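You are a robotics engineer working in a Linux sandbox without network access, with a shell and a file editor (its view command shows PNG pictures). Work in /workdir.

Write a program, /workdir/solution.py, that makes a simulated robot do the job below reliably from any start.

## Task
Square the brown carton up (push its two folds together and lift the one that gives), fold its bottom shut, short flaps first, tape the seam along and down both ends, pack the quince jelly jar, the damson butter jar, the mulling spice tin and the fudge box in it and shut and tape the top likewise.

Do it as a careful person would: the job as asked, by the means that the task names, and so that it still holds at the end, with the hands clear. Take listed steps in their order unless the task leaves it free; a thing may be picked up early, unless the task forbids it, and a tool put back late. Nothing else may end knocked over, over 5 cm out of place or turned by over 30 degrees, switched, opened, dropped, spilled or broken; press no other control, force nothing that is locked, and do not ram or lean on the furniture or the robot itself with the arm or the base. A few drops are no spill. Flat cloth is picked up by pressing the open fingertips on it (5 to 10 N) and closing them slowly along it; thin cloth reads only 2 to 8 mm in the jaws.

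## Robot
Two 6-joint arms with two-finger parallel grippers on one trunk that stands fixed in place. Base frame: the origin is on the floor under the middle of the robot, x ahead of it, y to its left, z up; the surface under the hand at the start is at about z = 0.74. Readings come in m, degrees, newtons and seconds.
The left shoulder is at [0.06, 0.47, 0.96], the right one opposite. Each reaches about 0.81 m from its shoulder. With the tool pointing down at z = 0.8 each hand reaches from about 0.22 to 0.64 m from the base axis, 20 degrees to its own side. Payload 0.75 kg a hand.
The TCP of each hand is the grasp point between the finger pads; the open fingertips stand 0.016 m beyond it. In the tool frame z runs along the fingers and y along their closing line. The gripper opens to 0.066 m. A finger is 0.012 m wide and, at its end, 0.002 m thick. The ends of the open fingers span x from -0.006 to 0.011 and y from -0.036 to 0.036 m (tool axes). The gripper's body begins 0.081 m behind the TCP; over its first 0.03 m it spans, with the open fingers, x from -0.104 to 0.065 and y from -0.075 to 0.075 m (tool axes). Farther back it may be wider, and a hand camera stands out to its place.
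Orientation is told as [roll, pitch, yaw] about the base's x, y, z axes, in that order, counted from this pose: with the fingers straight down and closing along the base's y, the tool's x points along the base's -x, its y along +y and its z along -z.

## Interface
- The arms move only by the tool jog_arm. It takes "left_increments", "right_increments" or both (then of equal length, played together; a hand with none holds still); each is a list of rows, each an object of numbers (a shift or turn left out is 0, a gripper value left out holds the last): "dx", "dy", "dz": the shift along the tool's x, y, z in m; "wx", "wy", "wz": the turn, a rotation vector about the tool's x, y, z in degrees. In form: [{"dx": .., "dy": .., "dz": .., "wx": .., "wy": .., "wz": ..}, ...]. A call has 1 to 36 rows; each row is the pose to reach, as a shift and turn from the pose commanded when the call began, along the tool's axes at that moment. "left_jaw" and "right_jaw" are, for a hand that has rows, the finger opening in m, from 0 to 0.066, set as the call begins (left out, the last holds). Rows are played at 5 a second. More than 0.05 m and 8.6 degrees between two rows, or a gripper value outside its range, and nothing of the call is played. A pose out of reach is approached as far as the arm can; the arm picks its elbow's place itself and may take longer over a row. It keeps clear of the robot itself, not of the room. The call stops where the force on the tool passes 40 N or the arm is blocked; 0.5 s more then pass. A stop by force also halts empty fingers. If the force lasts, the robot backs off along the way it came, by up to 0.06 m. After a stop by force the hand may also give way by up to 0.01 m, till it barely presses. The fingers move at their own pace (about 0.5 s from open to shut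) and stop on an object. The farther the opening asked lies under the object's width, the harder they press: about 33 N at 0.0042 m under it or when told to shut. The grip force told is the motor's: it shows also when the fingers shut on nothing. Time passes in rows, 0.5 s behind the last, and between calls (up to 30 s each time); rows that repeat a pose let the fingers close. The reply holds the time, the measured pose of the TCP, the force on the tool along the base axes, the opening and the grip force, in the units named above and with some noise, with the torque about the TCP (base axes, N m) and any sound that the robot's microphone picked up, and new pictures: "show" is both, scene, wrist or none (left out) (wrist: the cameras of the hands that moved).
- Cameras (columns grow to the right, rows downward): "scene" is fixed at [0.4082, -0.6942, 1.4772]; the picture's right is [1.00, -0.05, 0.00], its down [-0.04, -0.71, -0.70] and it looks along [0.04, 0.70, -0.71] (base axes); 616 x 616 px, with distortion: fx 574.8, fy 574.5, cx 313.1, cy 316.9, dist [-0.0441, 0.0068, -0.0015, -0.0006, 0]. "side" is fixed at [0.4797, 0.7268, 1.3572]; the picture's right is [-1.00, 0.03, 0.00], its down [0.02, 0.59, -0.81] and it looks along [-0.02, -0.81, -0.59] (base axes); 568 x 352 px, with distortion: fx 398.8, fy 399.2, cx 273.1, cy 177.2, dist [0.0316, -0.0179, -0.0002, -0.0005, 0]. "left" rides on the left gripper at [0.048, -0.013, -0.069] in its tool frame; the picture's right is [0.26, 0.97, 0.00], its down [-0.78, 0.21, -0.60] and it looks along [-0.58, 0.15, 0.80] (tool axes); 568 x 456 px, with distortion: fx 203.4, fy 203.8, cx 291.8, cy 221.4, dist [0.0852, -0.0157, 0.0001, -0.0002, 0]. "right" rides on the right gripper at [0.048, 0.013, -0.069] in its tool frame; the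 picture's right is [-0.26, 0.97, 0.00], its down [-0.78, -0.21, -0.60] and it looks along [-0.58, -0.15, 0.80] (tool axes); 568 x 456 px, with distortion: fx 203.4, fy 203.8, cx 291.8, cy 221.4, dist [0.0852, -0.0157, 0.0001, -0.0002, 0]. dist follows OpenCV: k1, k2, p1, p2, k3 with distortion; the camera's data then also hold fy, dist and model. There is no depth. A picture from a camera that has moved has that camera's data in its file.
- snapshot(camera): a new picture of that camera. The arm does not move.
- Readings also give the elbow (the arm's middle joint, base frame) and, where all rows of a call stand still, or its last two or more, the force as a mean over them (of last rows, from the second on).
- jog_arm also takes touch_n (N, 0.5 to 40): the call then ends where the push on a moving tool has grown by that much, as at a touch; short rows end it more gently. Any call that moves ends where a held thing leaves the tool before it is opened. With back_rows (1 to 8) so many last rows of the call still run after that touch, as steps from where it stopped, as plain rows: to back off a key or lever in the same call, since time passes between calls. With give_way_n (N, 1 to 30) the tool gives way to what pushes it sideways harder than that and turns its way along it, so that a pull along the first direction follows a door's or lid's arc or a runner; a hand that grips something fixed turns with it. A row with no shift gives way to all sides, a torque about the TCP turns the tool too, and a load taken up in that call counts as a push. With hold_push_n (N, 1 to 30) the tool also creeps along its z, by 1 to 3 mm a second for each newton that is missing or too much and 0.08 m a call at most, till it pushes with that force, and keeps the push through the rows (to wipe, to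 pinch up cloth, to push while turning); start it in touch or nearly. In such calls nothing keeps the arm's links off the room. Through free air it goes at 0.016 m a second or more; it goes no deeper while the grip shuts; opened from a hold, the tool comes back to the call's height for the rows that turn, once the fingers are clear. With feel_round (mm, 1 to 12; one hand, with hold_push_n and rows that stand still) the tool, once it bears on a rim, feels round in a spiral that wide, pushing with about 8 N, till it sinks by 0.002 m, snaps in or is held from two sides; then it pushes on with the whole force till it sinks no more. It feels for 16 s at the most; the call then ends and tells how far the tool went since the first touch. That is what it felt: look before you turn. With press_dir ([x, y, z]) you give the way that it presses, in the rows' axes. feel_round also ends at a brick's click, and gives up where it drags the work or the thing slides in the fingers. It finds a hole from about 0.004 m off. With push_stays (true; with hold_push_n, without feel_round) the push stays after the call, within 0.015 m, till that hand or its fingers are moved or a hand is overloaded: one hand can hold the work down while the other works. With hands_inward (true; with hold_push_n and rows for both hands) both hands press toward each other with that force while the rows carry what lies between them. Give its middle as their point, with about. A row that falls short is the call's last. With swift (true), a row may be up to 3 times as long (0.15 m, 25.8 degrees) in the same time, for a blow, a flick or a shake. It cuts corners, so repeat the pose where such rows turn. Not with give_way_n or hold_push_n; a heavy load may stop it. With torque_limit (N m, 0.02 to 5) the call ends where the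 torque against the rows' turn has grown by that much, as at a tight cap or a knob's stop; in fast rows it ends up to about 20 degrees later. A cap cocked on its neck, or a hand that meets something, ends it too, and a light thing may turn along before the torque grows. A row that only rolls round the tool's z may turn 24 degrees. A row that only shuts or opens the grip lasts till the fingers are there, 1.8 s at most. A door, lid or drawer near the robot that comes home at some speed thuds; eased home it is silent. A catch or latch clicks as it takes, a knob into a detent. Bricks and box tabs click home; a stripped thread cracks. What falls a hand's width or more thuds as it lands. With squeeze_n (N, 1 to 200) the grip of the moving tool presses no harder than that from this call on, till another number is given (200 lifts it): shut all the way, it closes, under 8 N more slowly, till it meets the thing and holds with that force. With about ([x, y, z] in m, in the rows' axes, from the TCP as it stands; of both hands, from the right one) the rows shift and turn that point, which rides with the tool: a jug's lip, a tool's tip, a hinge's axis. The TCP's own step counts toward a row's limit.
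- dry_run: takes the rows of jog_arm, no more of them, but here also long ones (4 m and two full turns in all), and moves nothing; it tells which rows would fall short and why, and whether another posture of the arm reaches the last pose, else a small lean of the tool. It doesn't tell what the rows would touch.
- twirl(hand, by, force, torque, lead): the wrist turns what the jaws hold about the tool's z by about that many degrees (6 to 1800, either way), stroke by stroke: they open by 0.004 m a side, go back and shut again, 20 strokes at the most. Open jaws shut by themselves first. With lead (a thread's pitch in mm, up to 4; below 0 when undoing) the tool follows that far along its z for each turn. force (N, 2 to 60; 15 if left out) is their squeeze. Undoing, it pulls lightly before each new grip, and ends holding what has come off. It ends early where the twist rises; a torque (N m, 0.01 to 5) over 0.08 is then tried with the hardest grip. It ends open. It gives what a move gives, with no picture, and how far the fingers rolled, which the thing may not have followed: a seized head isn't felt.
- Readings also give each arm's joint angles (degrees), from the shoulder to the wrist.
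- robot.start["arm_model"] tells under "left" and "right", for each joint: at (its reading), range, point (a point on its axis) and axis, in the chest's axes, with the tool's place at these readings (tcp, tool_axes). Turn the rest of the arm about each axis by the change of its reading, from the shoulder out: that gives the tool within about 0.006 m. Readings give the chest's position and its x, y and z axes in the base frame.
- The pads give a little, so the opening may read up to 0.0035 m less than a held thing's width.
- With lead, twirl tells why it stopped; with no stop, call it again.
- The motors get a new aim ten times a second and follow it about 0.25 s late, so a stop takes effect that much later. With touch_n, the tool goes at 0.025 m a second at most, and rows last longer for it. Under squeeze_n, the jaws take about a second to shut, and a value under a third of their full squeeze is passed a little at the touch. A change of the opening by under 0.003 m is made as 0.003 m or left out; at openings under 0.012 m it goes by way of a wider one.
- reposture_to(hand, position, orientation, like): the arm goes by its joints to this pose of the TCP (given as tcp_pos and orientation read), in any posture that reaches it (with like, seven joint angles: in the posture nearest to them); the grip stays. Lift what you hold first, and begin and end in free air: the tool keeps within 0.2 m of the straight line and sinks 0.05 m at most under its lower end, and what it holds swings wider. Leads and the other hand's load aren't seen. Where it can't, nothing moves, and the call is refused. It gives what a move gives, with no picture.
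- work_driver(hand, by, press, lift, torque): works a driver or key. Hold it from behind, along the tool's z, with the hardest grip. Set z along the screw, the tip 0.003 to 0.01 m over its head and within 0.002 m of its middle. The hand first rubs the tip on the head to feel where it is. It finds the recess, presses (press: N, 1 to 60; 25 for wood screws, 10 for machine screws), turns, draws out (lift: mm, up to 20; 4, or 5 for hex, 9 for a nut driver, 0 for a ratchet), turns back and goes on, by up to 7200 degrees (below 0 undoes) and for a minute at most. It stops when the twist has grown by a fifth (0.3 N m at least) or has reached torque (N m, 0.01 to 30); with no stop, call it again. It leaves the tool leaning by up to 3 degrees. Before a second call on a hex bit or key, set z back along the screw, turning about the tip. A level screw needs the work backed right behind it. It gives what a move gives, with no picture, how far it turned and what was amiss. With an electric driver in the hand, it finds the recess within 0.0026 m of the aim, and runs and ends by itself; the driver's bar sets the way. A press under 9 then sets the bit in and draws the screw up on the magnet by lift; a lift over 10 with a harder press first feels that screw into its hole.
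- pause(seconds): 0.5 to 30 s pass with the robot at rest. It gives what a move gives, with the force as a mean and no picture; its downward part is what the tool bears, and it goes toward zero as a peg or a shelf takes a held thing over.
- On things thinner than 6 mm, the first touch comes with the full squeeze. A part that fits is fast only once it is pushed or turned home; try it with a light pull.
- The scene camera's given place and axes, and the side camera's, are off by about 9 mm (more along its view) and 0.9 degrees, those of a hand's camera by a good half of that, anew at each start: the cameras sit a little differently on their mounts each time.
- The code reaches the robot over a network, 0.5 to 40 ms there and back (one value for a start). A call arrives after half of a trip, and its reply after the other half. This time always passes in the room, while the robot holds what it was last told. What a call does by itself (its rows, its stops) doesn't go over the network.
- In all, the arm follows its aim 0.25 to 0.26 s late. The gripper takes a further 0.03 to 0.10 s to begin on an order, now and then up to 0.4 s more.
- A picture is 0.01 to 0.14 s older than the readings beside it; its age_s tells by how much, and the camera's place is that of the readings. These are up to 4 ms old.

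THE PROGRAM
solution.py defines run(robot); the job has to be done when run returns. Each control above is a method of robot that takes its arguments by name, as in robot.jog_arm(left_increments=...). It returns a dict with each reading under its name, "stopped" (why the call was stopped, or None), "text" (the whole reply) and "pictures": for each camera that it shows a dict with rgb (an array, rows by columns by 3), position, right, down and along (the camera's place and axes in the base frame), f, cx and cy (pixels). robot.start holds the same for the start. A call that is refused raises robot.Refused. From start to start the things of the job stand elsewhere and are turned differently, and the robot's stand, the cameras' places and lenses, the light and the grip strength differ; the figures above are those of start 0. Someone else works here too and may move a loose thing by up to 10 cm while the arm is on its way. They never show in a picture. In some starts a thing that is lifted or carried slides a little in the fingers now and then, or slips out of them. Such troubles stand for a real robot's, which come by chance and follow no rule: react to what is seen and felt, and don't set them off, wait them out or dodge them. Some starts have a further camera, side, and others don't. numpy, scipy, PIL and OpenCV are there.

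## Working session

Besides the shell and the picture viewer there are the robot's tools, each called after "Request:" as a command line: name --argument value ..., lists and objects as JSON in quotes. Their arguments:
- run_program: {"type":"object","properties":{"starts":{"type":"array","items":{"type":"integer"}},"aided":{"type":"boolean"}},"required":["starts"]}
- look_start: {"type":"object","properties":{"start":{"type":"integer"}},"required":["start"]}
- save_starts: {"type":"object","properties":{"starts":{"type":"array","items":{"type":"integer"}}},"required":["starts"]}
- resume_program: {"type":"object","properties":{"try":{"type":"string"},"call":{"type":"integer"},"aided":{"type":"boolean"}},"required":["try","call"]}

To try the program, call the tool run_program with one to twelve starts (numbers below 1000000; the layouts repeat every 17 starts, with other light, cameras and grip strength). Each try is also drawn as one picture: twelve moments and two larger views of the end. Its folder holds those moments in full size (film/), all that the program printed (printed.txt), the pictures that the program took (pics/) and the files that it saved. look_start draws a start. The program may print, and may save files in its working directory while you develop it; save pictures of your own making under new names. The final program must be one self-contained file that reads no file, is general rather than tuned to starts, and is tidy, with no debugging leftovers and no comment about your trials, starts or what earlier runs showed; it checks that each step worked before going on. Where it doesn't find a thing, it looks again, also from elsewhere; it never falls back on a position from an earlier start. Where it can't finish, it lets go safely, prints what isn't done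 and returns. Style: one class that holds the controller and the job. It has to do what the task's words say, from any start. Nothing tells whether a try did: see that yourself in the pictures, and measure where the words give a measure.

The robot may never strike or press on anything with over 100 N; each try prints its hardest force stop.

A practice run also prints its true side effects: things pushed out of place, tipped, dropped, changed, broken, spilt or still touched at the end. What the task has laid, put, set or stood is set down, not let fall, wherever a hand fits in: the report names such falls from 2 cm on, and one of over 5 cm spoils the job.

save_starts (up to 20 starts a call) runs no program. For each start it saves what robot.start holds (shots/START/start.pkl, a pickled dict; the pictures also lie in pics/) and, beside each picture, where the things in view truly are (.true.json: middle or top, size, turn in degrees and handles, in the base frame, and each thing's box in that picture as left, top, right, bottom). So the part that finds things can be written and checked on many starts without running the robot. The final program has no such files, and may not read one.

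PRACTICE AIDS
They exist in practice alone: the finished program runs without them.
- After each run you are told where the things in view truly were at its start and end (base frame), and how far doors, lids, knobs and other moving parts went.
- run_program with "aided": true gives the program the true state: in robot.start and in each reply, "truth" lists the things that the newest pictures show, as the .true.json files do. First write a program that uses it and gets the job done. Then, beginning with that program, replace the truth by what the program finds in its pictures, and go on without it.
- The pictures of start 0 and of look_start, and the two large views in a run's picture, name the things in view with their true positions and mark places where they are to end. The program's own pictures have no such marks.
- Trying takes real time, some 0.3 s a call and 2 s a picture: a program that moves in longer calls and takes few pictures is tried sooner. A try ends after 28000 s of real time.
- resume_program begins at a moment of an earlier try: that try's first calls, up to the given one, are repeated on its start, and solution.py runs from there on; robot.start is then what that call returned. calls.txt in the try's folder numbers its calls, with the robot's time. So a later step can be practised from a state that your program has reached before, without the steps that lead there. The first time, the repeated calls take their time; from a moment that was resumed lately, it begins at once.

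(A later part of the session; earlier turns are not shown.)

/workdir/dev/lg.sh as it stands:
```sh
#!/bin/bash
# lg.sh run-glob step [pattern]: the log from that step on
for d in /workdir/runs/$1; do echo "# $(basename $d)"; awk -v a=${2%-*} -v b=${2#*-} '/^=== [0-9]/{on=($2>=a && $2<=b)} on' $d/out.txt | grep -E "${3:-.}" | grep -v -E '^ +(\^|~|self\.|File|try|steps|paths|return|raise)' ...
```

```bash
cd /workdir/src; cat b_motion.py c_sight.py
```

```text
class CartonPacker:
    """The controller of both arms, the eyes and the job."""

    def __init__(self, robot):
        self.robot = robot
        self.reading = robot.start
        self.init_sight()
        self.joints = {hand: self.read_joints(hand) for hand in HANDS}
        self.goal = {hand: self.pose(hand) for hand in HANDS}
        self.sent = dict(self.goal)
        self.sense = {hand: np.zeros(6) for hand in HANDS}
        self.held = {hand: None for hand in HANDS}
        self.taken_at = dict(self.goal)
        self.slackened = set()
        self.gun_lifted = False
        self.rips = 0

    # ---------------------------------------------------------------- moving

    def call(self, control, **arguments):
        """Calls the robot, and counts the rips with which tape has come off the roll since it last parted."""
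        try:
            reply = getattr(self.robot, control)(**arguments)
        except self.robot.Refused as refusal:
            raise RuntimeError(f'the robot refused a move ({refusal})') from refusal
        self.reading = {**self.reading, 'stopped': None, **reply}
        for line in reply.get('text', '').splitlines():
            for sound in re.findall(r'\b(rip|snap)\b', line) if line.startswith('heard') else ():
                self.rips = self.rips + 1 if sound == 'rip' else 0
        return reply

    def read_pose(self, hand):
        axes = Rotation.from_euler('xyz', self.reading[hand + '_orientation'], degrees=True).as_matrix() @ TOOL_DOWN
        return np.array(self.reading[hand + '_tcp_pos']) + TCP_TO_TIP * axes[:, 2], axes

    def read_joints(self, hand):
        return np.delete(np.array(self.reading[hand + '_joint angles'], float), 2)

    def true_joints(self, hand):
        return self.read_joints(hand) + self.state[JOINTS[hand]]

    def pose(self, hand):
        """The pose as read, put right by what the cameras have told of the joints' errors."""
        return corrected(hand, self.read_joints(hand), self.state[JOINTS[hand]], self.read_pose(hand))

    def lag(self, hand):
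        """How far the fingertips are held off their goal."""
        return self.pose(hand)[0] - self.goal[hand][0]

    def width(self, hand):
        return self.reading[hand + '_grip_width']

    def reach(self, hand, pose, near):
        joints = inverse(hand, pose, near)
        if joints is None:
            raise RuntimeError(f'a place is out of the {hand} arm\'s reach')
        return joints

    def straight_path(self, hand, poses, step):
        path, (point, axes) = [], self.goal[hand]
        for end_point, end_axes in poses:
            turn = to_rotvec(axes.T @ end_axes)
            count = max(1, int(np.ceil(max(np.linalg.norm(end_point - point) / step, np.linalg.norm(turn) / 6.2))))
            path += [(point + (end_point - point) * part, axes @ from_rotvec(turn * part))
                     for part in np.arange(1, count + 1) / count]
            point, axes = end_point, end_axes
        return path

    def swinging_path(self, hand, poses, step):
        """Straight lines for the fingertips on which the tool turns evenly by the joints, for long ways."""
        path, point, joints, parts = [], self.goal[hand][0], self.joints[hand], np.linspace(0, 1, 31)
        for pose in poses:
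            change, shift = self.reach(hand, pose, None) - joints, pose[0] - point
            samples = [forward(hand, joints + change * part)[1] for part in parts]
            rows = np.cumsum([0] + [max(np.linalg.norm(shift) / 30 / step, np.abs(change).max() / 30 / 12,
                                        np.linalg.norm(to_rotvec(a.T @ b)) / 6.5) for a, b in zip(samples, samples[1:])])
            count = max(1, int(np.ceil(rows[-1])))
            path += [(point + shift * part, forward(hand, joints + change * part)[1])
                     for part in np.interp(np.arange(1, count + 1) / count * rows[-1], rows, parts)]
            point, joints = pose[0], joints + change
        return path

    def commands(self, hand, path):
        """For each pose of a path: the pose to send, the joint angles and their sense of turning."""
        joints, sense, result = self.joints[hand], self.sense[hand], []
        for pose in path:
            following = self.reach(hand, pose, joints)
            sense = np.clip(sense + (following - joints) / 0.25, -1, 1)
            joints = following
            errors = self.state[JOINTS[hand]] + friction_lag(hand, joints, sense, self.gun_lifted and hand == 'right')
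            result.append((forward(hand, np.clip(joints - errors, *(JOINT_RANGE + vec(0.5, -0.5)).T)), joints, sense))
        return result

    def row(self, hand, pose):
        point, axes = self.sent[hand]
        shift = axes.T @ (pose[0] - point - TCP_TO_TIP * (pose[1][:, 2] - axes[:, 2]))
        return dict(zip(('dx', 'dy', 'dz', 'wx', 'wy', 'wz'), map(float, [*shift, *to_rotvec(axes.T @ pose[1])])))

    def plan(self, targets, step, hold, swing):
        """Paths of equal length for the hands and their commands, in rows that are short enough."""
        draw = self.swinging_path if swing else self.straight_path
        paths = {hand: draw(hand, poses if isinstance(poses, list) else [poses], step) for hand, poses in targets.items()}
        count = max(map(len, paths.values())) + hold
        paths = {hand: path + path[-1:] * (count - len(path)) for hand, path in paths.items()}
        planned = {hand: self.commands(hand, path) for hand, path in paths.items()}
        longest = max(np.linalg.norm(np.diff([self.sent[hand][0]] + [command[0][0] for command in commands], axis=0), axis=1).max()
                      for hand, commands in planned.items())
        return self.plan(targets, 0.75 * step, hold, swing) if longest > 0.046 and step > 0.008 else (paths, planned, count)

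    def move(self, step=0.028, hold=0, swing=False, left=None, right=None, **orders):
        """Takes the hands through a pose or a list of poses."""
        targets = {hand: poses for hand, poses in zip(HANDS, (left, right)) if poses is not None}
        paths, planned, count = self.plan(targets, step, hold, swing)
        done = 0
        while done < count:
            rows = {hand + '_increments': [self.row(hand, command[0]) for command in commands[done:done + 36]]
                    for hand, commands in planned.items()}
            stop = self.call('jog_arm', **rows, **orders).get('stopped')
            if stop:
                self.after_stop(stop, [hand for hand in HANDS if hand not in paths])
                done = min(done + int(stop.split('row ')[1].split()[0]), count - 1)
                return self.move(step, **{hand: path[done:] for hand, path in paths.items()})
            done = min(done + 36, count)
            for hand, path in paths.items():
                self.sent[hand], self.joints[hand], self.sense[hand] = planned[hand][done - 1]
                self.goal[hand] = path[done - 1]
                if np.abs(self.true_joints(hand) - self.joints[hand]).max() > 45:
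                    self.joints[hand] = self.true_joints(hand)
        for hand in self.slackened.intersection(paths) if swing else ():
            self.repose(hand, self.goal[hand])

    def after_stop(self, stop, idle):
        """A stop slackens both arms: an idle one presses again. What an idle hand loses is missed later."""
        goals, self.slackened = dict(self.goal), set(HANDS)
        for hand in HANDS:
            self.sent[hand], self.goal[hand] = self.read_pose(hand), self.pose(hand)
            self.joints[hand] = self.true_joints(hand)
        culprit = 'left' if 'left hand' in stop else 'right'
        for hand in idle:
            if hand != culprit:
                self.move(**{hand: goals[hand]})
        if 'held thing left' not in stop:
            raise RuntimeError(f'the {culprit} arm was blocked')
        name, self.held[culprit] = self.held[culprit], None
        self.gun_lifted = self.gun_lifted and name != 'tape gun'
        if name and culprit not in idle:
            raise RuntimeError(f'the {name} slipped out of the fingers')

    def repose(self, hand, pose):
        """Goes to a pose from any posture, which also tells exactly what the arm is commanded."""
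        self.joints[hand] = self.reach(hand, pose, None)
        point, axes = self.sent[hand] = self.commands(hand, [pose])[0][0]
        self.goal[hand] = pose
        self.slackened.discard(hand)
        self.call('reposture_to', hand=hand, position=(point - TCP_TO_TIP * axes[:, 2]).tolist(),
                  orientation=Rotation.from_matrix(axes @ TOOL_DOWN).as_euler('xyz', degrees=True).tolist(),
                  like=np.insert(self.joints[hand], 2, 0).tolist())

    def grip(self, hand, opening, hold=2, **options):
        self.move(hold=hold, **{hand: self.goal[hand], hand + '_jaw': opening}, **options)

    def take(self, hand, name, least, most, **options):
        """Shuts the jaws and checks that something of the right width is in them."""
        self.grip(hand, 0.0, **options)
        if not least < self.width(hand) < most:
            raise RuntimeError(f'the {name} is not in the jaws')
        self.held[hand], self.taken_at[hand] = name, self.goal[hand]

    def release(self, hand, opening, **options):
        self.held[hand] = None
        self.grip(hand, opening, **options)

    def feel(self, steps, tries):
        """Steps each hand by its given shift until it no longer follows."""
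        ways = {hand: shift / np.linalg.norm(shift) for hand, shift in steps.items()}
        history = {hand: [] for hand in steps}
        for _ in range(tries):
            for hand, way in list(ways.items()):
                history[hand].append((-self.lag(hand) @ way, -way @ self.reading[hand + '_wrist_force']))
                lag, force = history[hand][-1] - np.min(history[hand][-4:], axis=0)
                if lag > 0.006 or (lag > 0.0025 and force > 9 and history[hand][-1][1] > 14):
                    del ways[hand]
            if not ways:
                return True
            self.move(**{hand: (self.goal[hand][0] + steps[hand], self.goal[hand][1]) for hand in ways})
        return False

    # ---------------------------------------------------------------- seeing

    def init_sight(self):
        self.cameras = [name for name in CAMERAS if name in self.robot.start['pictures']]
        self.state, self.doubt = np.zeros(STATE_SIZE), first_doubt()
        self.rng = np.random.default_rng(0)
        self.centre, self.turn, self.skew, self.rim, self.flaps = None, 0.0, 3.3 - 90, None, np.zeros(4)
        self.flap_doubt, self.agreement = np.ones(4), None
        self.goods, self.gun, self.gun_seat = {}, None, GUN_SEAT

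    def view_of(self, name, picture):
        view = {**prepare(picture), 'name': name}
        if name in HANDS:
            view.update(joints=self.read_joints(name), tool=self.read_pose(name))
        return view

    def shoot(self, *names):
        return [self.view_of(name, self.call('snapshot', camera=name)['pictures'][name]) for name in names if name in self.cameras]

    def camera(self, view, state=None):
        """Where a view's camera truly is."""
        name, state = view['name'], self.state if state is None else state
        error, (place, axes) = state[MOUNT[name]] + state[WOBBLE[name]], view['camera']
        camera = place + axes @ error[:3], axes @ from_rotvec(error[3:])
        return corrected(name, view['joints'], state[JOINTS[name]], camera) if name in HANDS else camera

    def believe(self, state, doubt):
        """Takes over a new estimate; the hands' goals stay where the hands are."""
        for hand in HANDS:
            change = state[JOINTS[hand]] - self.state[JOINTS[hand]]
            self.goal[hand] = corrected(hand, self.joints[hand], change, self.goal[hand])
            self.joints[hand] = self.joints[hand] + change
        self.state, self.doubt = state, doubt

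    def calibrate_mount(self, views):
        """Finds how a hand's camera sits from the tips of its open fingers, which stay dark in all its views."""
        view, bright = views[0], np.max([view['rgb'].max(axis=2) for view in views], axis=0)
        part, (point, axes) = MOUNT[view['name']], view['tool']
        tips = point + (np.array([[0.0096, 0.0332, -0.001], [0.0096, 0.047, -0.031], [-0.004, 0.0322, -0.001]])
                        * np.array([[[1, 1, 1]], [[1, -1, 1]]])) @ axes.T

        def pixels(error):
            place, axes = view['camera']
            return project(view, (place + axes @ error[:3], axes @ from_rotvec(error[3:])), tips)[0]

        corners, contrasts = zip(*[find_corner(bright, finger) for finger in pixels(np.zeros(6))])
        error, prior = np.zeros(6), self.doubt[part, part]
        for _ in range(3):
            miss = (corners - pixels(error)[:, 0]).ravel()
            gain = np.array([(pixels(error + nudge) - pixels(error))[:, 0].ravel() / 1e-4 for nudge in 1e-4 * np.eye(6)]).T
            weight = prior @ gain.T @ np.linalg.inv(gain @ prior @ gain.T + 0.8 ** 2 * np.eye(4))
            error = weight @ (miss + gain @ error)
        if min(contrasts) > 50 and np.abs(miss).max() < 2.2:
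            self.state[part], self.doubt[part, part] = error, prior - weight @ gain @ prior

    def plates(self, state):
        """The carton's walls and flaps in the base frame."""
        shear, axes = state[SHEAR], rot_z(state[TURN]) @ rot_x(state[TIP_A]) @ rot_y(state[TIP_B])
        if self.rim is None:
            plates = carton_plates(shear, np.zeros(4), np.zeros(4)) + vec(HALF_WIDE * sin(shear), HALF_WIDE * cos(shear), WALL / 2)
            return vec(state[X], state[Y], TABLE + 0.002 + state[LIFT]) + plates[..., [2, 0, 1]] @ axes.T
        plates = carton_plates(shear, state[FLAPS], np.full(4, 90.0 if self.rim == RIM_UPRIGHT else 0.0))
        if self.rim == RIM_UPRIGHT:
            plates[2::3, :, 2] += 0.04  # a false floor, as the goods hide the inside that high
        return vec(state[X], state[Y], self.rim + state[LIFT]) + plates @ axes.T

    def telling_pieces(self, state):
        """Which edge pieces show in pictures: not the floor's, and not those of a shut seam."""
        telling = np.ones((4, 3, len(OUTLINE)), bool)
        telling[:, 2] = self.rim != RIM_UPRIGHT
        telling[state[FLAPS] > 80, 1, 10:17] = False
        return telling.ravel()

    def measure(self, views, state, root, wide):
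        """The carton's visible edge pieces: their shifts per standard deviation, edge odds, noise and views."""
        plates, nudges = self.plates(state), np.sqrt(np.sum(root ** 2, axis=1)) * 0.01 + 1e-9
        middles = edge_pieces(plates)[:, :2].mean(axis=1)
        moved = {k: edge_pieces(self.plates(state + nudges * (np.arange(STATE_SIZE) == k)))[:, :2].mean(axis=1) for k in range(11)}
        found = []
        for view in views:
            camera, name = self.camera(view, state), view['name']
            pixels, depth, seen = pieces_in_view(view, camera, edge_pieces(plates, camera[0]), plates, 50 if wide else 0)
            seen &= self.telling_pieces(state)
            if seen.sum() < 4:
                continue
            here, shifts = project(view, camera, middles[seen])[0], np.zeros((STATE_SIZE, seen.sum(), 2))
            for k, points in moved.items():
                shifts[k] = (project(view, camera, points[seen])[0] - here) / nudges[k]
            for k in [*np.r_[MOUNT[name]], *(np.r_[JOINTS[name]] if name in HANDS else ())]:
                nudged = self.camera(view, state + nudges * (np.arange(STATE_SIZE) == k))
                shifts[k] = (project(view, nudged, middles[seen])[0] - here) / nudges[k]
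            shifts[WOBBLE[name]] = shifts[MOUNT[name]]
            found.append((view, pixels[seen], np.einsum('kmc,kz->mcz', shifts, root), depth[seen]))
        if not found:
            return None
        spread = max(np.median(np.linalg.norm(shifts, axis=(1, 2))) for _, _, shifts, _ in found)
        parts = []
        for view, pixels, shifts, depth in found:
            across, odds = edge_odds(view, pixels, int(np.clip(2.5 * spread, 24, 90)) if wide else 24)
            parts.append((np.einsum('mc,mcz->mz', across, shifts), odds, 1.6 * np.hypot(1.2, 0.0015 * view['focal'][0] / depth),
                          np.full(len(depth), CAMERAS.index(view['name']))))
        return [np.concatenate(column) for column in zip(*parts)]

    def scan_flaps(self, views, state):
        """The angle at which each upper flap's outline fits best."""
        angles, plates, spread, found = np.arange(-75, 121, 3.0), self.plates(state), self.flap_doubt, []
        trials = np.array([self.plates(np.r_[state[:7], np.full(4, angle), state[11:]])[1::3] for angle in angles])
        for side in range(4):
            near = np.abs(angles - self.flaps[side]) < 4 * spread[side] + 3
            scores = -((angles[near] - self.flaps[side]) / spread[side]) ** 2
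            for view in views:
                camera = self.camera(view, state)
                pieces = edge_pieces(trials[near, side], camera[0])
                pixels, _, seen = pieces_in_view(view, camera, pieces, np.delete(plates, 1 + 3 * side, axis=0), 0)
                piece = np.arange(len(seen)) % len(OUTLINE)
                seen &= piece >= 7
                if seen.any():
                    odds = gaussian_filter1d(edge_odds(view, pixels[seen], 14)[1], 2.2, axis=1)[:, 14]
                    taped = (np.repeat(angles[near], len(OUTLINE)) > 80) & (piece >= 10) & (piece < 17)
                    odds = np.where(taped[seen], np.maximum(odds, 1.3), odds)
                    scores += 0.7 * np.bincount(np.flatnonzero(seen) // len(OUTLINE), np.log(odds), len(scores))
            found.append(angles[near][np.argmax(scores)])
        return np.array(found)

    def fit_carton(self, views, state, doubt):
        """Fits the carton's edges in the views: the new state and covariance, and how well each camera agrees."""
        values, ways = np.linalg.eigh(doubt)
        root = (ways * np.sqrt(np.maximum(values, 0)))[:, values > 1e-12]
        z = np.zeros(root.shape[1])
        for stage, width in enumerate((1, 0.35, 0, 0)):
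            if stage == 2 and self.flap_doubt.max() > 4:
                now = state + root @ z
                state = np.r_[state[:7], state[FLAPS] + self.scan_flaps(views, now) - now[FLAPS], state[11:]]
            measured = self.measure(views, state + root @ z, root, width == 1)
            if measured is None:
                return state, doubt, np.zeros(len(CAMERAS))
            gain, odds, noise, cameras = measured
            step = width * best_shift(width * gain, odds, self.rng) if width else 0 * z
            for blur in (2.5, 2.0, 1.6):
                targets, sure = nearest_edges(odds, gain @ step, blur)
                weighted = gain.T * sure / noise ** 2
                information = np.eye(len(z)) + weighted @ gain
                step = np.linalg.solve(information, weighted @ targets - z)
            z = z + step
        agreement = np.log(pick(gaussian_filter1d(odds, 1.6, axis=1), gain @ step))
        return state + root @ z, root @ np.linalg.solve(information, root.T), np.bincount(cameras, agreement, len(CAMERAS))

    def expectation(self, spread, still=False):
        """The state and covariance before a look; spread is that of the carton's place, turn and shear."""
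        state, doubt = self.state.copy(), self.doubt.copy()
        state[:11] = *self.centre, self.turn, self.skew, 0, 0, 0, *self.flaps
        fresh = np.zeros(STATE_SIZE)
        fresh[:11] = spread[0], spread[0], spread[1], spread[2], 0.0012, 0.5, 0.5, *np.minimum(self.flap_doubt, 14)
        for name in CAMERAS:
            state[WOBBLE[name]], fresh[WOBBLE[name]] = 0, np.repeat((0.001, 0.3) if name in HANDS else (0.0006, 0.04), 3)
        kept = (fresh == 0) | (still & (np.arange(STATE_SIZE) < 4))
        return state, doubt * np.outer(kept, kept) + np.diag(fresh ** 2)

    def fit_one_by_one(self, views, state, doubt):
        """Fits the fixed cameras' views first and then each hand's, leaving out those that do not agree."""
        total = np.zeros(len(CAMERAS))
        for group in [[view for view in views if view['name'] not in HANDS]] + [[view] for view in views if view['name'] in HANDS]:
            *fitted, agreement = self.fit_carton(group, state, doubt)
            total += agreement
            if agreement.sum() > 18:
                state, doubt = fitted
        return state, doubt, total

    def expect(self, side, angle, doubt):
        self.flaps[side], self.flap_doubt[side] = angle, doubt

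    def see_carton(self, shift=0.012, turn=5, shear=2.5, views=None, still=False, search=False):
        """Finds the carton near where it is expected, and learns the cameras' and the arms' errors from it."""
        def attempt(fit, widen, centre):
            state, doubt = self.expectation(widen * vec(shift, turn, shear), still and widen == 1)
            return *fit(views, np.r_[centre, state[2:]], doubt), fit

        views, fits, methods = views or self.shoot(*CAMERAS), [], (self.fit_carton, self.fit_one_by_one)
        trials = [(fit, widen, self.centre) for widen in (1, 2.5) for fit in methods]
        trials += [(methods[1], 2.5, self.centre + 0.07 * vec(cos(angle), sin(angle))) for angle in range(30, 360, 60) if search]
        enough = 70 if self.rim or not search else 75 * len(views) if self.arms_known(views) else np.inf
        for trial in trials:
            fits.append(attempt(*trial))
            state, doubt, agreement, fit = max(fits, key=lambda fitted: fitted[2].sum())
            if agreement.sum() > enough and agreement.min() > -8 and (len(fits) > 1 or self.arms_known(views)):
                break
        if np.linalg.norm(state[:2] - self.centre) > 2.5 * shift or enough == np.inf:
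            centred = attempt(fit, 2.5, state[:2])
            if centred[2].sum() > 0.9 * agreement.sum():
                state, doubt, agreement, _ = centred
        self.agreement = agreement
        if agreement.sum() < 35:
            return False
        self.believe(state, doubt)
        self.centre, self.turn, self.skew, self.flaps = state[:2].copy(), state[TURN], state[SHEAR], state[FLAPS].copy()
        return True

    def arms_known(self, views):
        return all(np.trace(self.doubt[JOINTS[view['name']], JOINTS[view['name']]]) < 3 for view in views)

    def look_twice(self, see, name):
        """Where a thing is not seen, the hands that are clear of the work step up and back, and look again."""
        if see():
            return
        clear = {hand: goal for hand, goal in self.goal.items() if goal[0][2] > (self.rim or TABLE) + 0.05}
        if clear:
            self.move(**{hand: (point + vec(-0.02, 0, 0.04), axes) for hand, (point, axes) in clear.items()})
        found = see()
        if clear:
            self.move(**clear)
        if not found:
            raise RuntimeError(f'the {name} is not to be seen')

    def find_carton(self, **spread):
        self.look_twice(lambda: self.see_carton(search=True, **spread), 'carton')

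    def locate(self, views, name, near, reach, yaws, cell):
        """The few places within reach of `near` where a thing's top fits the views best, as (score, place, yaw)."""
        size = int(max(np.linalg.norm(outline, axis=1).max() for _, outline, _ in SHAPES[name]) / cell + 0.008 / cell)
        half, fields = round(reach / cell), []
        for height, _, colour in SHAPES[name]:
            total, weight = 0, 0.05
            for view in views:
                rgb, known = plan_view(view, self.camera(view), vec(*near, height), (half + size) * cell, cell)
                known = known[..., None] * (1 if view['name'] in HANDS else 0.3)
                edges = edge_field(np.log(cv2.GaussianBlur(rgb, (0, 0), 0.8) + 14), 0.04 * cell / 0.001)
                total, weight = total + np.dstack([tints(rgb, view['wood'])[colour], edges]) * known, weight + known
            fields.append(np.float32(total / weight))
        scores = np.array([np.mean([cv2.matchTemplate(field, template(outline @ rot_z(yaw)[:2, :2].T, size, cell), cv2.TM_CCORR)
                                    for field, (_, outline, _) in zip(fields, SHAPES[name])], axis=0) for yaw in yaws])
        places, found = near + cell * np.mgrid[-half:half + 1, -half:half + 1].T, []
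        for _ in range(5):
            best = np.unravel_index(np.argmax(scores), scores.shape)
            found.append((scores[best], places[best[1:]], yaws[best[0]]))
            scores[:, np.linalg.norm(places - places[best[1:]], axis=2) < 0.03] = 0
        return found

    def refine(self, views, name, place, yaw):
        """The best fit close to a place, in the hands' views alone."""
        yaws = yaw + np.arange(-7.5, 8, 1.5) if name in YAWS else [0.0]
        return self.locate([view for view in views if view['name'] in HANDS], name, place, 0.012, yaws, 0.001)[0]

    def match_goods(self, views, names, near, reach):
        """Finds the goods together, as each takes a place of its own."""
        def worth(choice):
            gaps = pdist(np.array([place for _, place, _ in choice]))
            stayed = [name in self.goods and np.linalg.norm(place - self.goods[name][0]) < 0.015
                      for name, (_, place, _) in zip(names, choice)]
            return sum(score for score, _, _ in choice) + 0.25 * sum(stayed) - 9 * np.sum(gaps < 0.045) - 0.15 * np.sum(gaps > 0.17)

        options = [self.locate(views, name, near, reach, YAWS.get(name, [0.0]), 0.002) for name in names]
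        return dict(zip(names, max(product(*options), key=worth)))

    def see_goods(self, views):
        found = self.match_goods(views + self.shoot('left', 'scene', 'side'), list(GOODS), self.flat(0.03, 0.39, 0)[:2], 0.24)
        self.goods = {name: (place, yaw) for name, (score, place, yaw) in found.items() if score > 0.5}
        return len(self.goods) == len(GOODS)

    def see_good(self, name):
        """Finds the thing that the left hand is over."""
        views, middle = self.shoot('left', 'scene', 'side'), np.mean([place for place, _ in self.goods.values()], axis=0)
        found = self.match_goods(views, list(self.goods), middle, 0.18)
        self.goods.update({other: (place, yaw) for other, (score, place, yaw) in found.items() if score > 0.9})
        score, place, yaw = self.refine(views, name, *found[name][1:])
        seen = score > (0.5 if name == 'fudge box' else 0.9)
        if seen:
            self.goods[name] = place, yaw
        return seen

    def see_packed(self, name, a, b):
        """Whether the left hand sees the thing's top at its place in the carton."""
        score = self.locate(self.shoot('left'), name, self.at(a, b, 0)[:2], 0.026, YAWS.get(name, [0.0]), 0.002)[0][0]
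        return score

    def see_gun(self, near, reach):
        views = self.shoot('right', 'scene')
        score, place, yaw = self.refine(views, 'tape gun', *self.locate(views, 'tape gun', near, reach, YAWS['tape gun'], 0.003)[0][1:])
        if score > 0.7:
            self.gun = vec(*place, GUN_MIDDLE_HEIGHT), yaw
        return score > 0.7

    def see_gun_in_hand(self):
        """Finds how the gun sits in the jaws, from its red parts and its roll's rims in the hand's own picture."""
        view, spread = self.shoot('right')[0], vec(0.004, 0.001, 0.002, 1.2, 2.5, 2.5)
        rgb, camera, (point, axes) = view['rgb'][:230], self.camera(view), self.pose('right')
        red = tints(rgb, view['wood'])['red'] - 0.5 * above(rgb.max(axis=2), 25, 20)
        edges = edge_field(np.log(cv2.GaussianBlur(rgb, (0, 0), 1.2) + 14), 0.03) * view['maps'][:230, :, 4:]
        edges = cv2.GaussianBlur(np.float32(edges), (0, 0), 2)

        def cost(z):
            middle, gun = gun_in_hand(GUN_SEAT + z * spread)
            *parts, rims = (project(view, camera, point + (middle + part @ gun.T) @ axes.T)[0] for part in GUN_PARTS)
            mask = np.zeros(red.shape, np.uint8)
            for pixels in parts:
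                cv2.fillConvexPoly(mask, cv2.convexHull(np.int32(16 * pixels)), 1, cv2.LINE_8, 4)
            found = cv2.remap(edges, np.float32(rims[:, 1:] + rims[:, :-1]) / 2, None, cv2.INTER_LINEAR) @ (1, -1j)
            across = 1j * unit(np.diff(rims, axis=1)) @ (1, 1j)
            return np.sum(np.log(1 + z ** 2)) - np.sum(red[mask > 0]) / 60 - np.sum(found * across ** 2).real

        starts = ((np.zeros(6), 2), (np.zeros(6), -3), ((self.gun_seat - GUN_SEAT) / spread, 1))
        best = min((minimize(cost, start, method='Nelder-Mead', options={
            'initial_simplex': start + np.r_[np.zeros((1, 6)), size * np.eye(6)], 'maxfev': 600, 'xatol': 0.02, 'fatol': 0.05})
            for start, size in starts), key=lambda result: result.fun)
        if best.fun > -50:
            raise RuntimeError('the tape gun is not seen in the jaws')
        self.gun_seat = GUN_SEAT + best.x * spread
```

```bash
cd /workdir/src; cat w_dev.py z_final.py; cat ../dev/wall.py
```

```text
# ======================================================================== development wrapper
import glob, os, pickle, time, traceback


def rpy_of(axes):
    return Rotation.from_matrix(axes @ TOOL_DOWN).as_euler('xyz', degrees=True)


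def true_standing(T):
    c = T['brown carton']; A = (c['yaw'] + 90) % 180 - 90; P = {'front': np.array(c['centre'][:2])}
    for k in ('left', 'right', 'back'):
        for n, f in ((k + ' wall', 'centre'), (k + ' bottom flap', 'pivot'), (k + ' top flap', 'pivot')):
            if n in T: P[k] = np.array(T[n][f][:2]); break
    if 'back' in P: m = (P['front'] + P['back']) / 2
    elif 'left' in P and 'right' in P: m = (P['left'] + P['right']) / 2
    else: m = np.array(T['inside']['top'][:2])
    d = rot_z(-A)[:2, :2] @ (P['front'] - m); skew = np.degrees(np.arctan(d[0] / d[1]))
    flaps = {}
    for n, t in T.items():
        if 'flap' in n and t['pivot'][2] > c['centre'][2]:
            d = rot_z(-A)[:2, :2] @ (np.array(t['pivot'][:2]) - m)
            flaps[(FAR if d[0] > 0 else NEAR) if n.split()[0] in ('left', 'right') else (LEFT if d[1] > 0 else RIGHT)] = t['now']
    return m, A, skew, flaps


def true_opening(T):
    return T['left wall']['now'] if 'left wall' in T else T['right wall']['now'] if 'right wall' in T else 180 - T['back wall']['now'] if 'back wall' in T else np.nan


def true_roller(T, centre, turn, rim, guess):
    from scipy.optimize import least_squares
    t = T.get('red tape gun')
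    if not t or 'handles' not in t: return None
    d = np.subtract(t['handles'][0], t['centre'])
    def res(r):
        G = guess @ from_rotvec(r)
        return np.r_[(G @ [-.093, -.0165, 0] - d) * 2000, (np.degrees(np.arccos(G[2, 2])) - t['tilt']) / .3, ((np.degrees(np.arctan2(G[1, 0], G[0, 0])) - t['yaw'] + 180) % 360 - 180) * np.hypot(G[0, 0], G[1, 0]) / .4, r / 15]
    G = guess @ from_rotvec(least_squares(res, np.zeros(3)).x); M = rot_z(turn); g = M.T @ G
    return (t['centre'] + G @ GUN_ROLLER - vec(*centre, rim)) @ M, np.degrees(np.arctan2(g[0, 0], -g[2, 0])), round(np.degrees(np.arcsin(g[0, 2])))


TRUE_NAME = {'fudge box': 'fudge box', 'spice tin': 'mulling spice tin', 'quince jar': 'quince jelly jar', 'damson jar': 'damson butter jar'}


class Logged(CartonPacker):
    KEEP = ('robot', 'out', 'log', 'reading', 'began', 'looks', 'T')

    def __init__(self, robot):
        self.n = 0; self.out = open('out.txt', 'w'); self.log = []; self.looks = []; self.began = time.time(); self.T = {}; self.first = 0; self.sounds = []
        self.note_truth(robot.start)
        super().__init__(robot)
        if robot.start['time'] > 0:
            key = self.key(robot.start)
            best = (1e9,)
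            for f in sorted(glob.glob('/workdir/runs/*/states.pkl'))[::-1]:
                for k, v in pickle.load(open(f, 'rb')).items():
                    d = np.abs(np.subtract(k, key)); d = max(d[0] * 0.002, d[1:].max())
                    if d < best[0]: best = (d, f, v)
            if best[0] > 0.006: raise SystemExit('no state for ' + str(key))
            self.__dict__.update(best[2]); self.say('resumed', best[:2], self.first)

    @staticmethod
    def key(r): return (round(r['time'], 1), *r['left_tcp_pos'], *r['right_tcp_pos'])

    def say(self, *a): print(*a, file=self.out, flush=True)

    def note_truth(self, reply):
        if 'truth' in reply: self.T = {t['name'].replace('brown carton ', ''): t for t in reply['truth']}

    def truth_text(self):
        T, o = self.T, ''
        if 'brown carton' in T:
            c = T['brown carton']
            if 60 < c['tilt'] < 120:
                try:
                    m, A, sk, fl = true_standing(T)
                    o += f"S({m[0]*1000:.0f},{m[1]*1000:.0f},{c['centre'][2]*1000:.0f}) A{A:.0f} t{c['tilt']} sk{sk:.0f} " + ' '.join('FLNR'[k] + f'{v:.0f}' for k, v in sorted(fl.items()))
                except Exception: o += 'S?'
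            else: o += f"C({c['centre'][0]*1000:.0f},{c['centre'][1]*1000:.0f},{c['centre'][2]*1000:.0f}) y{c['yaw']:.0f} t{c['tilt']} th{true_opening(T):.0f}"
        return o

    def call(self, control, **arguments):
        reply = super().call(control, **arguments); self.n += 1; self.note_truth(reply)
        self.sounds += [x.strip() for line in reply.get('text', '').splitlines() if line.startswith('heard:') for x in line[6:].split(',')]
        self.log.append(dict(n=self.n, control=control, L={k: v for k, v in reply.items() if k != 'pictures'}))
        if control == 'jog_arm': self.pending = [h for h in HANDS if h + '_increments' in arguments]
        return reply

    def move(self, *a, **k):
        import sys
        f = sys._getframe(1)
        while f.f_code.co_name in ('move', 'grip', 'feel', 'take', 'release', 'after_stop', 'carry', 'drag'): f = f.f_back
        n = len(self.sounds)
        try: super().move(*a, **k)
        finally:
            L = self.reading; s = f"[{self.n}] {f.f_code.co_name}:{f.f_lineno} t={L['time']} {self.truth_text()}"
            for h in HANDS:
                if k.get(h) is not None: s += f" |{h[0]} e={np.round(self.lag(h)*1000).astype(int)} F={np.round(L[h+'_wrist_force']).astype(int)} w={L[h+'_grip_width']*1000:.0f}"
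            if self.sounds[n:]: s += ' HEARD ' + ','.join(self.sounds[n:])
            if L.get('stopped'): s += ' STOP ' + L['stopped'][:90]
            self.say(s + self.extra())
            self.log[-1]['goal'] = dict(self.goal); self.log[-1]['at'] = (f.f_code.co_name, f.f_lineno)

    def extra(self):
        s = ''
        if self.gun_lifted and self.T.get('red tape gun', {}).get('tilt', 0) > 65:
            r = true_roller(self.T, self.centre, self.turn, self.rim, self.pose('right')[1] @ gun_in_hand(self.gun_seat)[1])
            if r: s += f" roller{np.round(r[0]*1000).astype(int)}/{np.round((self.roller()-r[0])*1000).astype(int)} l{r[1]:.0f} k{r[2]}"
        elif self.T.get('red tape gun', {}).get('tilt', 0) > 1: t = self.T['red tape gun']; s += f" G{t['centre']} y{t['yaw']} t{t['tilt']}"
        for k, n in TRUE_NAME.items():
            t = self.T.get(n)
            if t and (t['foot_top_z'][0] > .7495 or t['tilt'] > 1): s += f" {k[:3]}{np.round(np.array(t['centre'])*1000).astype(int)}t{t['tilt']}"
        return s

    def work(self):
        S = {}; steps = self.steps()
        try:
            for i in range(self.first, min(len(steps), LAST + 1)):
                self.first = i
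                if self.n:
                    S[self.key(self.reading)] = pickle.loads(pickle.dumps({k: v for k, v in self.__dict__.items() if k not in self.KEEP}))
                    pickle.dump(S, open('states.pkl', 'wb'))
                self.say(f'=== {i} {steps[i][0]} call={self.n} t={self.reading["time"]} W={time.time()-self.began:.0f}')
                steps[i][1]()
            self.say('=== END', self.reading['time'])
        except Exception:
            self.say('=== FAILED', traceback.format_exc()[-900:])
            if 'Fake' in str(self.robot): raise
            for c in self.robot.start['pictures']: self.call('snapshot', camera=c)
            self.let_go()
        finally:
            pickle.dump(self.log, open('log.pkl', 'wb')); pickle.dump(self.looks, open('looks.pkl', 'wb'))


class Watched(Logged):
    """Logs what the eyes find beside the truth, and keeps the looks."""

    def note_truth(self, reply):
        super().note_truth(reply)

    def shoot(self, *names):
        import sys
        f = sys._getframe(1)
        while f.f_code.co_name.split('_')[0] in ('see', 'find', 'look', '<lambda>'): f = f.f_back
        T, pics, views = {}, {}, []
        for c in names:
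            if c not in self.cameras: continue
            p = self.call('snapshot', camera=c)['pictures'][c]; T.update(self.T); views.append(self.view_of(c, p))
            pics[c] = {k: v for k, v in p.items() if k != 'rgb'}; pics[c]['sum'] = int(p['rgb'].sum())
        self.T = T
        self.looks.append(dict(tag=sys._getframe(1).f_code.co_name, at=(f.f_code.co_name, f.f_lineno), step=self.first, n=self.n, T=T, pics=pics, L={k: v for k, v in self.reading.items() if k not in ('pictures', 'truth')},
                               me=pickle.dumps({k: v for k, v in self.__dict__.items() if k not in self.KEEP})))
        return views

    def see_carton(self, *a, **k):
        t = time.process_time(); ok = super().see_carton(*a, **k); i = lambda v: np.round(v).astype(int)
        self.looks[-1].setdefault('calls', []).append((a[:3], {x: y for x, y in k.items() if x != 'views'})); self.looks[-1]['after'] = self.state.copy()
        s = f"   see#{len(self.looks)-1} {'' if ok else 'LOST '}ag{i(self.agreement)} {time.process_time()-t:.1f}s {i(self.centre*1000)} A{self.turn:.0f} sk{self.skew:.0f}" + (f" fl{i(self.flaps)}" if self.rim else '')
        try:
            c = self.T['brown carton']
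            if self.rim is None: e = np.r_[(self.centre - c['centre'][:2]) * 1000, self.turn - c['yaw'] - 90, self.skew + 90 - true_opening(self.T)]; fe = ''
            else:
                m, A, sk, fl = true_standing(self.T); e = np.r_[(self.centre - m) * 1000, self.turn - A, self.skew - sk]; fe = i([self.flaps[k] - fl.get(k, self.flaps[k]) for k in range(4)])
            s += f" ERR{i(e)}{fe}" + (' BAD' if np.abs(e[:2]).max() > 9 or abs(e[2]) > 3 else '') + self.inside_text()
        except Exception: pass
        self.say(s); return ok

    def inside_text(self):
        s = ''
        for k, n in TRUE_NAME.items():
            t = self.T.get(n)
            if t and self.first > 8:
                d = rot_z(-self.turn) @ (vec(*t['centre']) - vec(*self.centre, FLOOR))
                if abs(d[0]) < .12 and abs(d[1]) < .08 and (k == list(GOODS)[min(self.first - 9, 3)] or t['tilt'] or self.first == 13): s += f" {k[:3]}{np.round(d*1000).astype(int)}t{t['tilt']}"
        return s

    def thing_text(self, name, place, yaw):
        t = self.T.get(TRUE_NAME.get(name, 'red tape gun'))
        return f" {name[:3]}{np.round(place[:2]*1000).astype(int)}" + (f"ERR{np.round((place[:2]-t['centre'][:2])*1000).astype(int)}" + (f"{(yaw-t['yaw']+90)%180-90:.0f}" if name in YAWS else '') if t else '')

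    def match_goods(self, *a):
        r = super().match_goods(*a)
        if self.first == 0: self.say(f'   goods#{len(self.looks)-1}', *[self.thing_text(n, p, y) + f' {s:.2f}' for n, (s, p, y) in r.items()])
        return r

    def refine(self, views, name, *a):
        r = super().refine(views, name, *a); self.say(f'   refine#{len(self.looks)-1}', self.thing_text(name, *r[1:]), f'{r[0]:.2f}'); return r

    def see_gun_in_hand(self):
        try: super().see_gun_in_hand()
        finally: self.say(f'   seat#{len(self.looks)-1}', np.round((self.gun_seat - GUN_SEAT) * vec(1e3, 1e3, 1e3, 1, 1, 1)), self.extra())

    def see_packed(self, name, a, b):
        r = super().see_packed(name, a, b); self.say(f'   packed#{len(self.looks)-1}', name, r); return True

    def retry(self, action, recover, tries=3):
        def noted():
            import sys
            self.say('   RETRY', sys.exc_info()[1]); recover()
        return super().retry(action, noted, tries)


LAST = 99


def run(robot):
    Watched(robot).work()

    def work(self):
        steps = self.steps()
        for number, (name, step) in enumerate(steps):
            try:
                step()
            except Exception as trouble:
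                print(f'Could not {name}, as {trouble}.')
                print('Not done:', ', '.join(name for name, _ in steps[number:]))
                self.let_go()
                return
        print('The carton is packed, shut and taped.')


def run(robot):
    CartonPacker(robot).work()
"wall.py runs key cam : rectified end walls (a=+-0.1135), b -90..90, h +20..-110"
import sys,pickle,glob,numpy as np,cv2
from ov import pics_of
from PIL import Image
sys.path.insert(0,'/workdir'); import solution as S
tiles=[]
for run in sys.argv[1].split(','):
 for d in sorted(glob.glob('/workdir/runs/'+run)):
  L=pickle.load(open(d+'/looks.pkl','rb'))
  for key in sys.argv[2].split(','):
    st,k=key.split(':'); c=[l for l in L if l['step']==int(st) and (k.lstrip('-').isdigit() or l['at'][0]==k)]
    if not c: continue
    for l in ([c[int(k)]] if k.lstrip('-').isdigit() else c):
      P=pics_of(d,l); j=S.CartonPacker.__new__(S.CartonPacker); j.__dict__.update(pickle.loads(l['me'])); j.reading=l['L']
      if 'after' in l: j.state=l['after']; j.centre,j.turn=j.state[:2],j.state[2]
      for c in sys.argv[3].split(','):
        if c not in P: continue
        v=j.view_of(c,{**l['pics'][c],'rgb':np.array(Image.open(P[c]).convert('RGB'))}); cam=j.camera(v)
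        loc=(cam[0]-j.at(0,0,0))@S.rot_z(j.turn); s=np.sign(loc[0])
        if abs(loc[0])<.17: continue
        b,h=np.meshgrid(np.arange(-90,90,.6),np.arange(20,-110,-.6)); pts=j.at(0,0,0)+np.stack([0*b+s*113.5,s*b,h],-1)/1000@S.rot_z(j.turn).T
        u=np.float32(S.project(v,cam,pts)[0]); o=cv2.remap(np.array(Image.open(P[c]).convert('RGB')),u[...,0],u[...,1],cv2.INTER_CUBIC); o=np.uint8(255*(o/255.)**.6)
        for hh in (0,25,50,75): cv2.line(o,(0,int((20+hh)/.6)),(14,int((20+hh)/.6)),(0,0,255),2)
        cv2.putText(o,f"{d.split('/')[-1]} {key} {c} {'far' if s>0 else 'near'}",(3,14),0,.42,(0,0,255),1); tiles.append(o)
n=min(5,len(tiles))
while len(tiles)%n: tiles.append(np.zeros_like(tiles[0]))
Image.fromarray(np.vstack([np.hstack(tiles[i:i+n]) for i in range(0,len(tiles),n)])).save('/tmp/m.png')
```

```bash
cd /workdir/dev; for d in ../runs/062_*; do echo "$(basename $d): $(grep packed# $d/out.txt | awk '{printf "%s %.2f  ", $2, $NF}')"; done; ./lg.sh "062_*" 13-13 "see#" | grep -E "^#|fud" | awk 'NR%1==0' | sed -E 's/.*ERR\[[^]]*\]\[[^]]*\]//' | awk '!s[$0]++' | head -40
```

```text
062_start119: fudge 0.53  spice 1.23  quince 1.82  damson 1.84  
062_start120: fudge 0.69  spice 1.81  quince 1.75  damson 1.82  
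062_start121: fudge 0.65  spice 1.52  quince 1.83  damson 1.68  
062_start122: fudge 0.96  spice 1.98  quince 1.55  damson 1.44  
062_start123: fudge 0.94  spice 1.95  quince 1.65  damson 1.74  
062_start125: fudge 1.15  spice 2.02  quince 1.86  damson 1.43  
062_start127: fudge 1.00  spice 1.94  quince 1.77  damson 1.65  
062_start129: fudge 0.49  spice 1.16  quince 1.76  damson 1.76  
062_start130: fudge 1.02  spice 2.06  quince 1.71  damson 1.72  
062_start131: fudge 0.92  spice 1.75  quince 1.78  damson 1.70  
062_start132: fudge 0.75  spice 1.55  quince 1.85  damson 1.67  
062_start133: fudge 0.71  spice 1.90  quince 1.73  damson 1.81  
# 062_start119
 fud[63 -16 18]t0 spi[-6 -32 21]t1 qui[-5 31 32]t1 dam[-66 4 36]t0
 fud[61 -15 18]t0 spi[-8 -31 21]t1 qui[-7 31 32]t0 dam[-68 5 36]t0
# 062_start120
 fud[65 -19 17]t0 spi[-2 -36 21]t0 qui[-2 29 32]t0 dam[-62 2 35]t0
 fud[67 -18 17]t0 spi[0 -36 21]t0 qui[-1 30 32]t0 dam[-61 3 35]t0
# 062_start121
 fud[64 -17 17]t0 spi[-4 -33 21]t0 qui[-4 33 32]t0 dam[-64 2 35]t0
 fud[63 -14 17]t0 spi[-4 -30 21]t0 qui[-5 35 32]t0 dam[-65 5 35]t0
# 062_start122
 fud[66 -9 17]t0 spi[0 -27 21]t0 qui[-2 37 32]t0 dam[-61 7 35]t0
 fud[64 -8 17]t0 spi[-3 -25 21]t0 qui[-5 40 32]t0 dam[-64 9 35]t0
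# 062_start123
 fud[65 -14 17]t0 spi[-3 -30 21]t0 qui[-3 31 32]t0 dam[-64 4 35]t0
 fud[64 -15 17]t0 spi[-4 -30 21]t0 qui[-3 31 32]t0 dam[-65 3 35]t0
# 062_start125
 fud[64 -17 17]t0 spi[-5 -32 20]t0 qui[-6 33 32]t0 dam[-64 6 35]t0
 fud[64 -16 17]t0 spi[-6 -32 20]t0 qui[-6 34 32]t0 dam[-65 7 35]t0
# 062_start127
 fud[66 -16 17]t0 spi[-3 -34 21]t0 qui[-5 33 32]t0 dam[-64 1 35]t0
 fud[65 -15 17]t0 spi[-4 -32 21]t0 qui[-6 33 32]t0 dam[-64 2 35]t0
# 062_start129
 fud[66 -23 18]t1 spi[-2 -42 21]t1 qui[-2 25 32]t1 dam[-62 -1 36]t1
 fud[67 -21 18]t1 spi[0 -40 21]t1 qui[-1 27 32]t1 dam[-61 0 36]t1
# 062_start130
 fud[67 -16 18]t1 spi[0 -34 21]t1 qui[-1 31 32]t1 dam[-60 5 36]t1
 fud[67 -13 18]t1 spi[-1 -31 21]t1 qui[-1 33 32]t1 dam[-61 8 36]t1
# 062_start131
 fud[67 -14 17]t0 spi[-4 -34 20]t0 qui[-1 28 32]t0 dam[-67 2 35]t0
 fud[66 -12 17]t0 spi[-5 -32 20]t0 qui[-3 30 32]t0 dam[-68 3 35]t0
# 062_start132
 fud[64 -15 17]t0 spi[-5 -33 21]t0 qui[-5 33 32]t0 dam[-64 3 35]t0
 fud[63 -12 17]t0 spi[-6 -31 21]t0 qui[-6 36 32]t0 dam[-66 6 35]t0
# 062_start133
 fud[59 -17 19]t1 spi[-10 -39 22]t2 qui[-8 28 32]t1 dam[-70 1 37]t1
 fud[59 -18 19]t1 spi[-10 -41 22]t2 qui[-8 27 32]t1 dam[-71 -1 37]t1
```

```bash
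cd /workdir/dev; for d in ../runs/062_*; do for st in 5 16; do echo -n "$(basename $d) $st: "; awk -v a=$st '/^=== [0-9]/{on=($2==a)} on' $d/out.txt | grep -E "HEARD|RETRY" | sed -E 's/^\[[0-9]+\] ([a-z_]+):[0-9]+.*HEARD ([a-z,]*).*/\1=\2/; s/tape_//; s/_wall//; s/rip/r/g; s/snap/S/g; s/,//g' | tr '\n' ' '; echo; done; done
```

```text
062_start119 5: far=r far=r far=r far=r seam=r seam=rrr seam=r press_near=r near=r near=r cut_tape=S 
062_start119 16: far=r far=Sr far=r far=r far=r seam=rr seam=rrr press_near=r near=r near=r cut_tape=S 
062_start120 5: far=r far=r far=r seam=rr seam=rrr press_near=r near=r near=r cut_tape=S 
062_start120 16: far=r far=Sr far=r far=r seam=rrr seam=rrr press_near=r near=r near=Sr cut_tape=S 
062_start121 5: far=r far=r far=r seam=rr seam=rrr press_near=r near=r near=r cut_tape=S 
062_start121 16: far=r far=Sr far=r far=r far=r seam=rr seam=rrr press_near=r near=r near=r cut_tape=SrS 
062_start122 5: far=r far=r far=r seam=r seam=rrr press_near=r near=r near=r cut_tape=S 
062_start122 16: far=r far=Sr far=r far=r seam=rrr seam=rrr press_near=r near=r near=r cut_tape=S 
062_start123 5: far=r far=r far=r seam=rr seam=rrr press_near=r near=r near=r cut_tape=S 
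062_start123 16: far=r far=Sr far=r far=r seam=r seam=rrr press_near=r near=r near=r cut_tape=Sr cut_tape=S 
062_start125 5: far=r far=r far=r seam=rr seam=rrr seam=r press_near=r near=r press_near=r cut_tape=S 
062_start125 16: far=rSr far=r far=r seam=rr seam=rrr press_near=r near=r near=Sr cut_tape=S 
062_start127 5: far=r far=r far=r seam=rr seam=rrr press_near=r near=r near=r cut_tape=S 
062_start127 16: far=r far=Sr far=r far=r far=r seam=r seam=rrr press_near=r near=r near=r cut_tape=Sr cut_tape=S 
062_start129 5: far=r far=r far=r far=r seam=r seam=rrr press_near=r near=r press_near=r cut_tape=r cut_tape=S 
062_start129 16: far=r far=Sr far=r far=r far=r seam=r seam=rrr press_near=r near=r near=Sr cut_tape=S 
062_start130 5: far=r far=r far=r seam=rr seam=rrr press_near=r near=r near=r cut_tape=S 
062_start130 16: far=r far=Sr far=r far=r far=r seam=rr seam=rrr press_near=r near=r near=r cut_tape=S 
062_start131 5: far=r far=r far=r far=r seam=r seam=rrr seam=r press_near=r near=r near=r cut_tape=S 
062_start131 16: far=r far=Sr far=r far=r seam=r seam=rrr press_near=r near=r near=Sr cut_tape=rS 
062_start132 5: far=r far=r far=r seam=rr hold_beside_seam=r seam=rr seam=r press_near=r near=r near=r cut_tape=S 
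062_start132 16: far=r far=Sr far=r far=r far=r seam=r seam=rrr press_near=r near=S    RETRY the tape did not take on the near wall far=r far=Sr far=r seam=r seam=S seam=r    RETRY the tape ran off the seam lift_gun=S far=r far=Sr far=r far=r seam=rr seam=rrr press_near=r near=r near=Sr cut_tape=S 
062_start133 5: far=r far=r far=r far=r seam=r seam=rrr near=r near=r cut_tape=S 
062_start133 16: far=r far=r far=r far=r seam=rr seam=rrr near=r near=r near=Sr cut_tape=S 
```

```bash
cd /workdir/dev; python3 wall.py "062_*" 7:0 right,left,scene,side 2>&1 | tail -3; python3 -c "
from PIL import Image; print(Image.open('/tmp/m.png').size)"; ls ../runs/062_start132 ../runs/062_start132/film
```

```text
(1500, 1302)
../runs/062_start132:
calls.txt
film
film.png
log.pkl
looks.pkl
out.txt
pics
printed.txt
solution.py
states.pkl
sums.pkl

../runs/062_start132/film:
00_0s.png
01_75s.png
02_148s.png
03_292s.png
04_356s.png
05_396s.png
06_442s.png
07_471s.png
08_507s.png
09_596s.png
10_695s.png
11_733s.png
```

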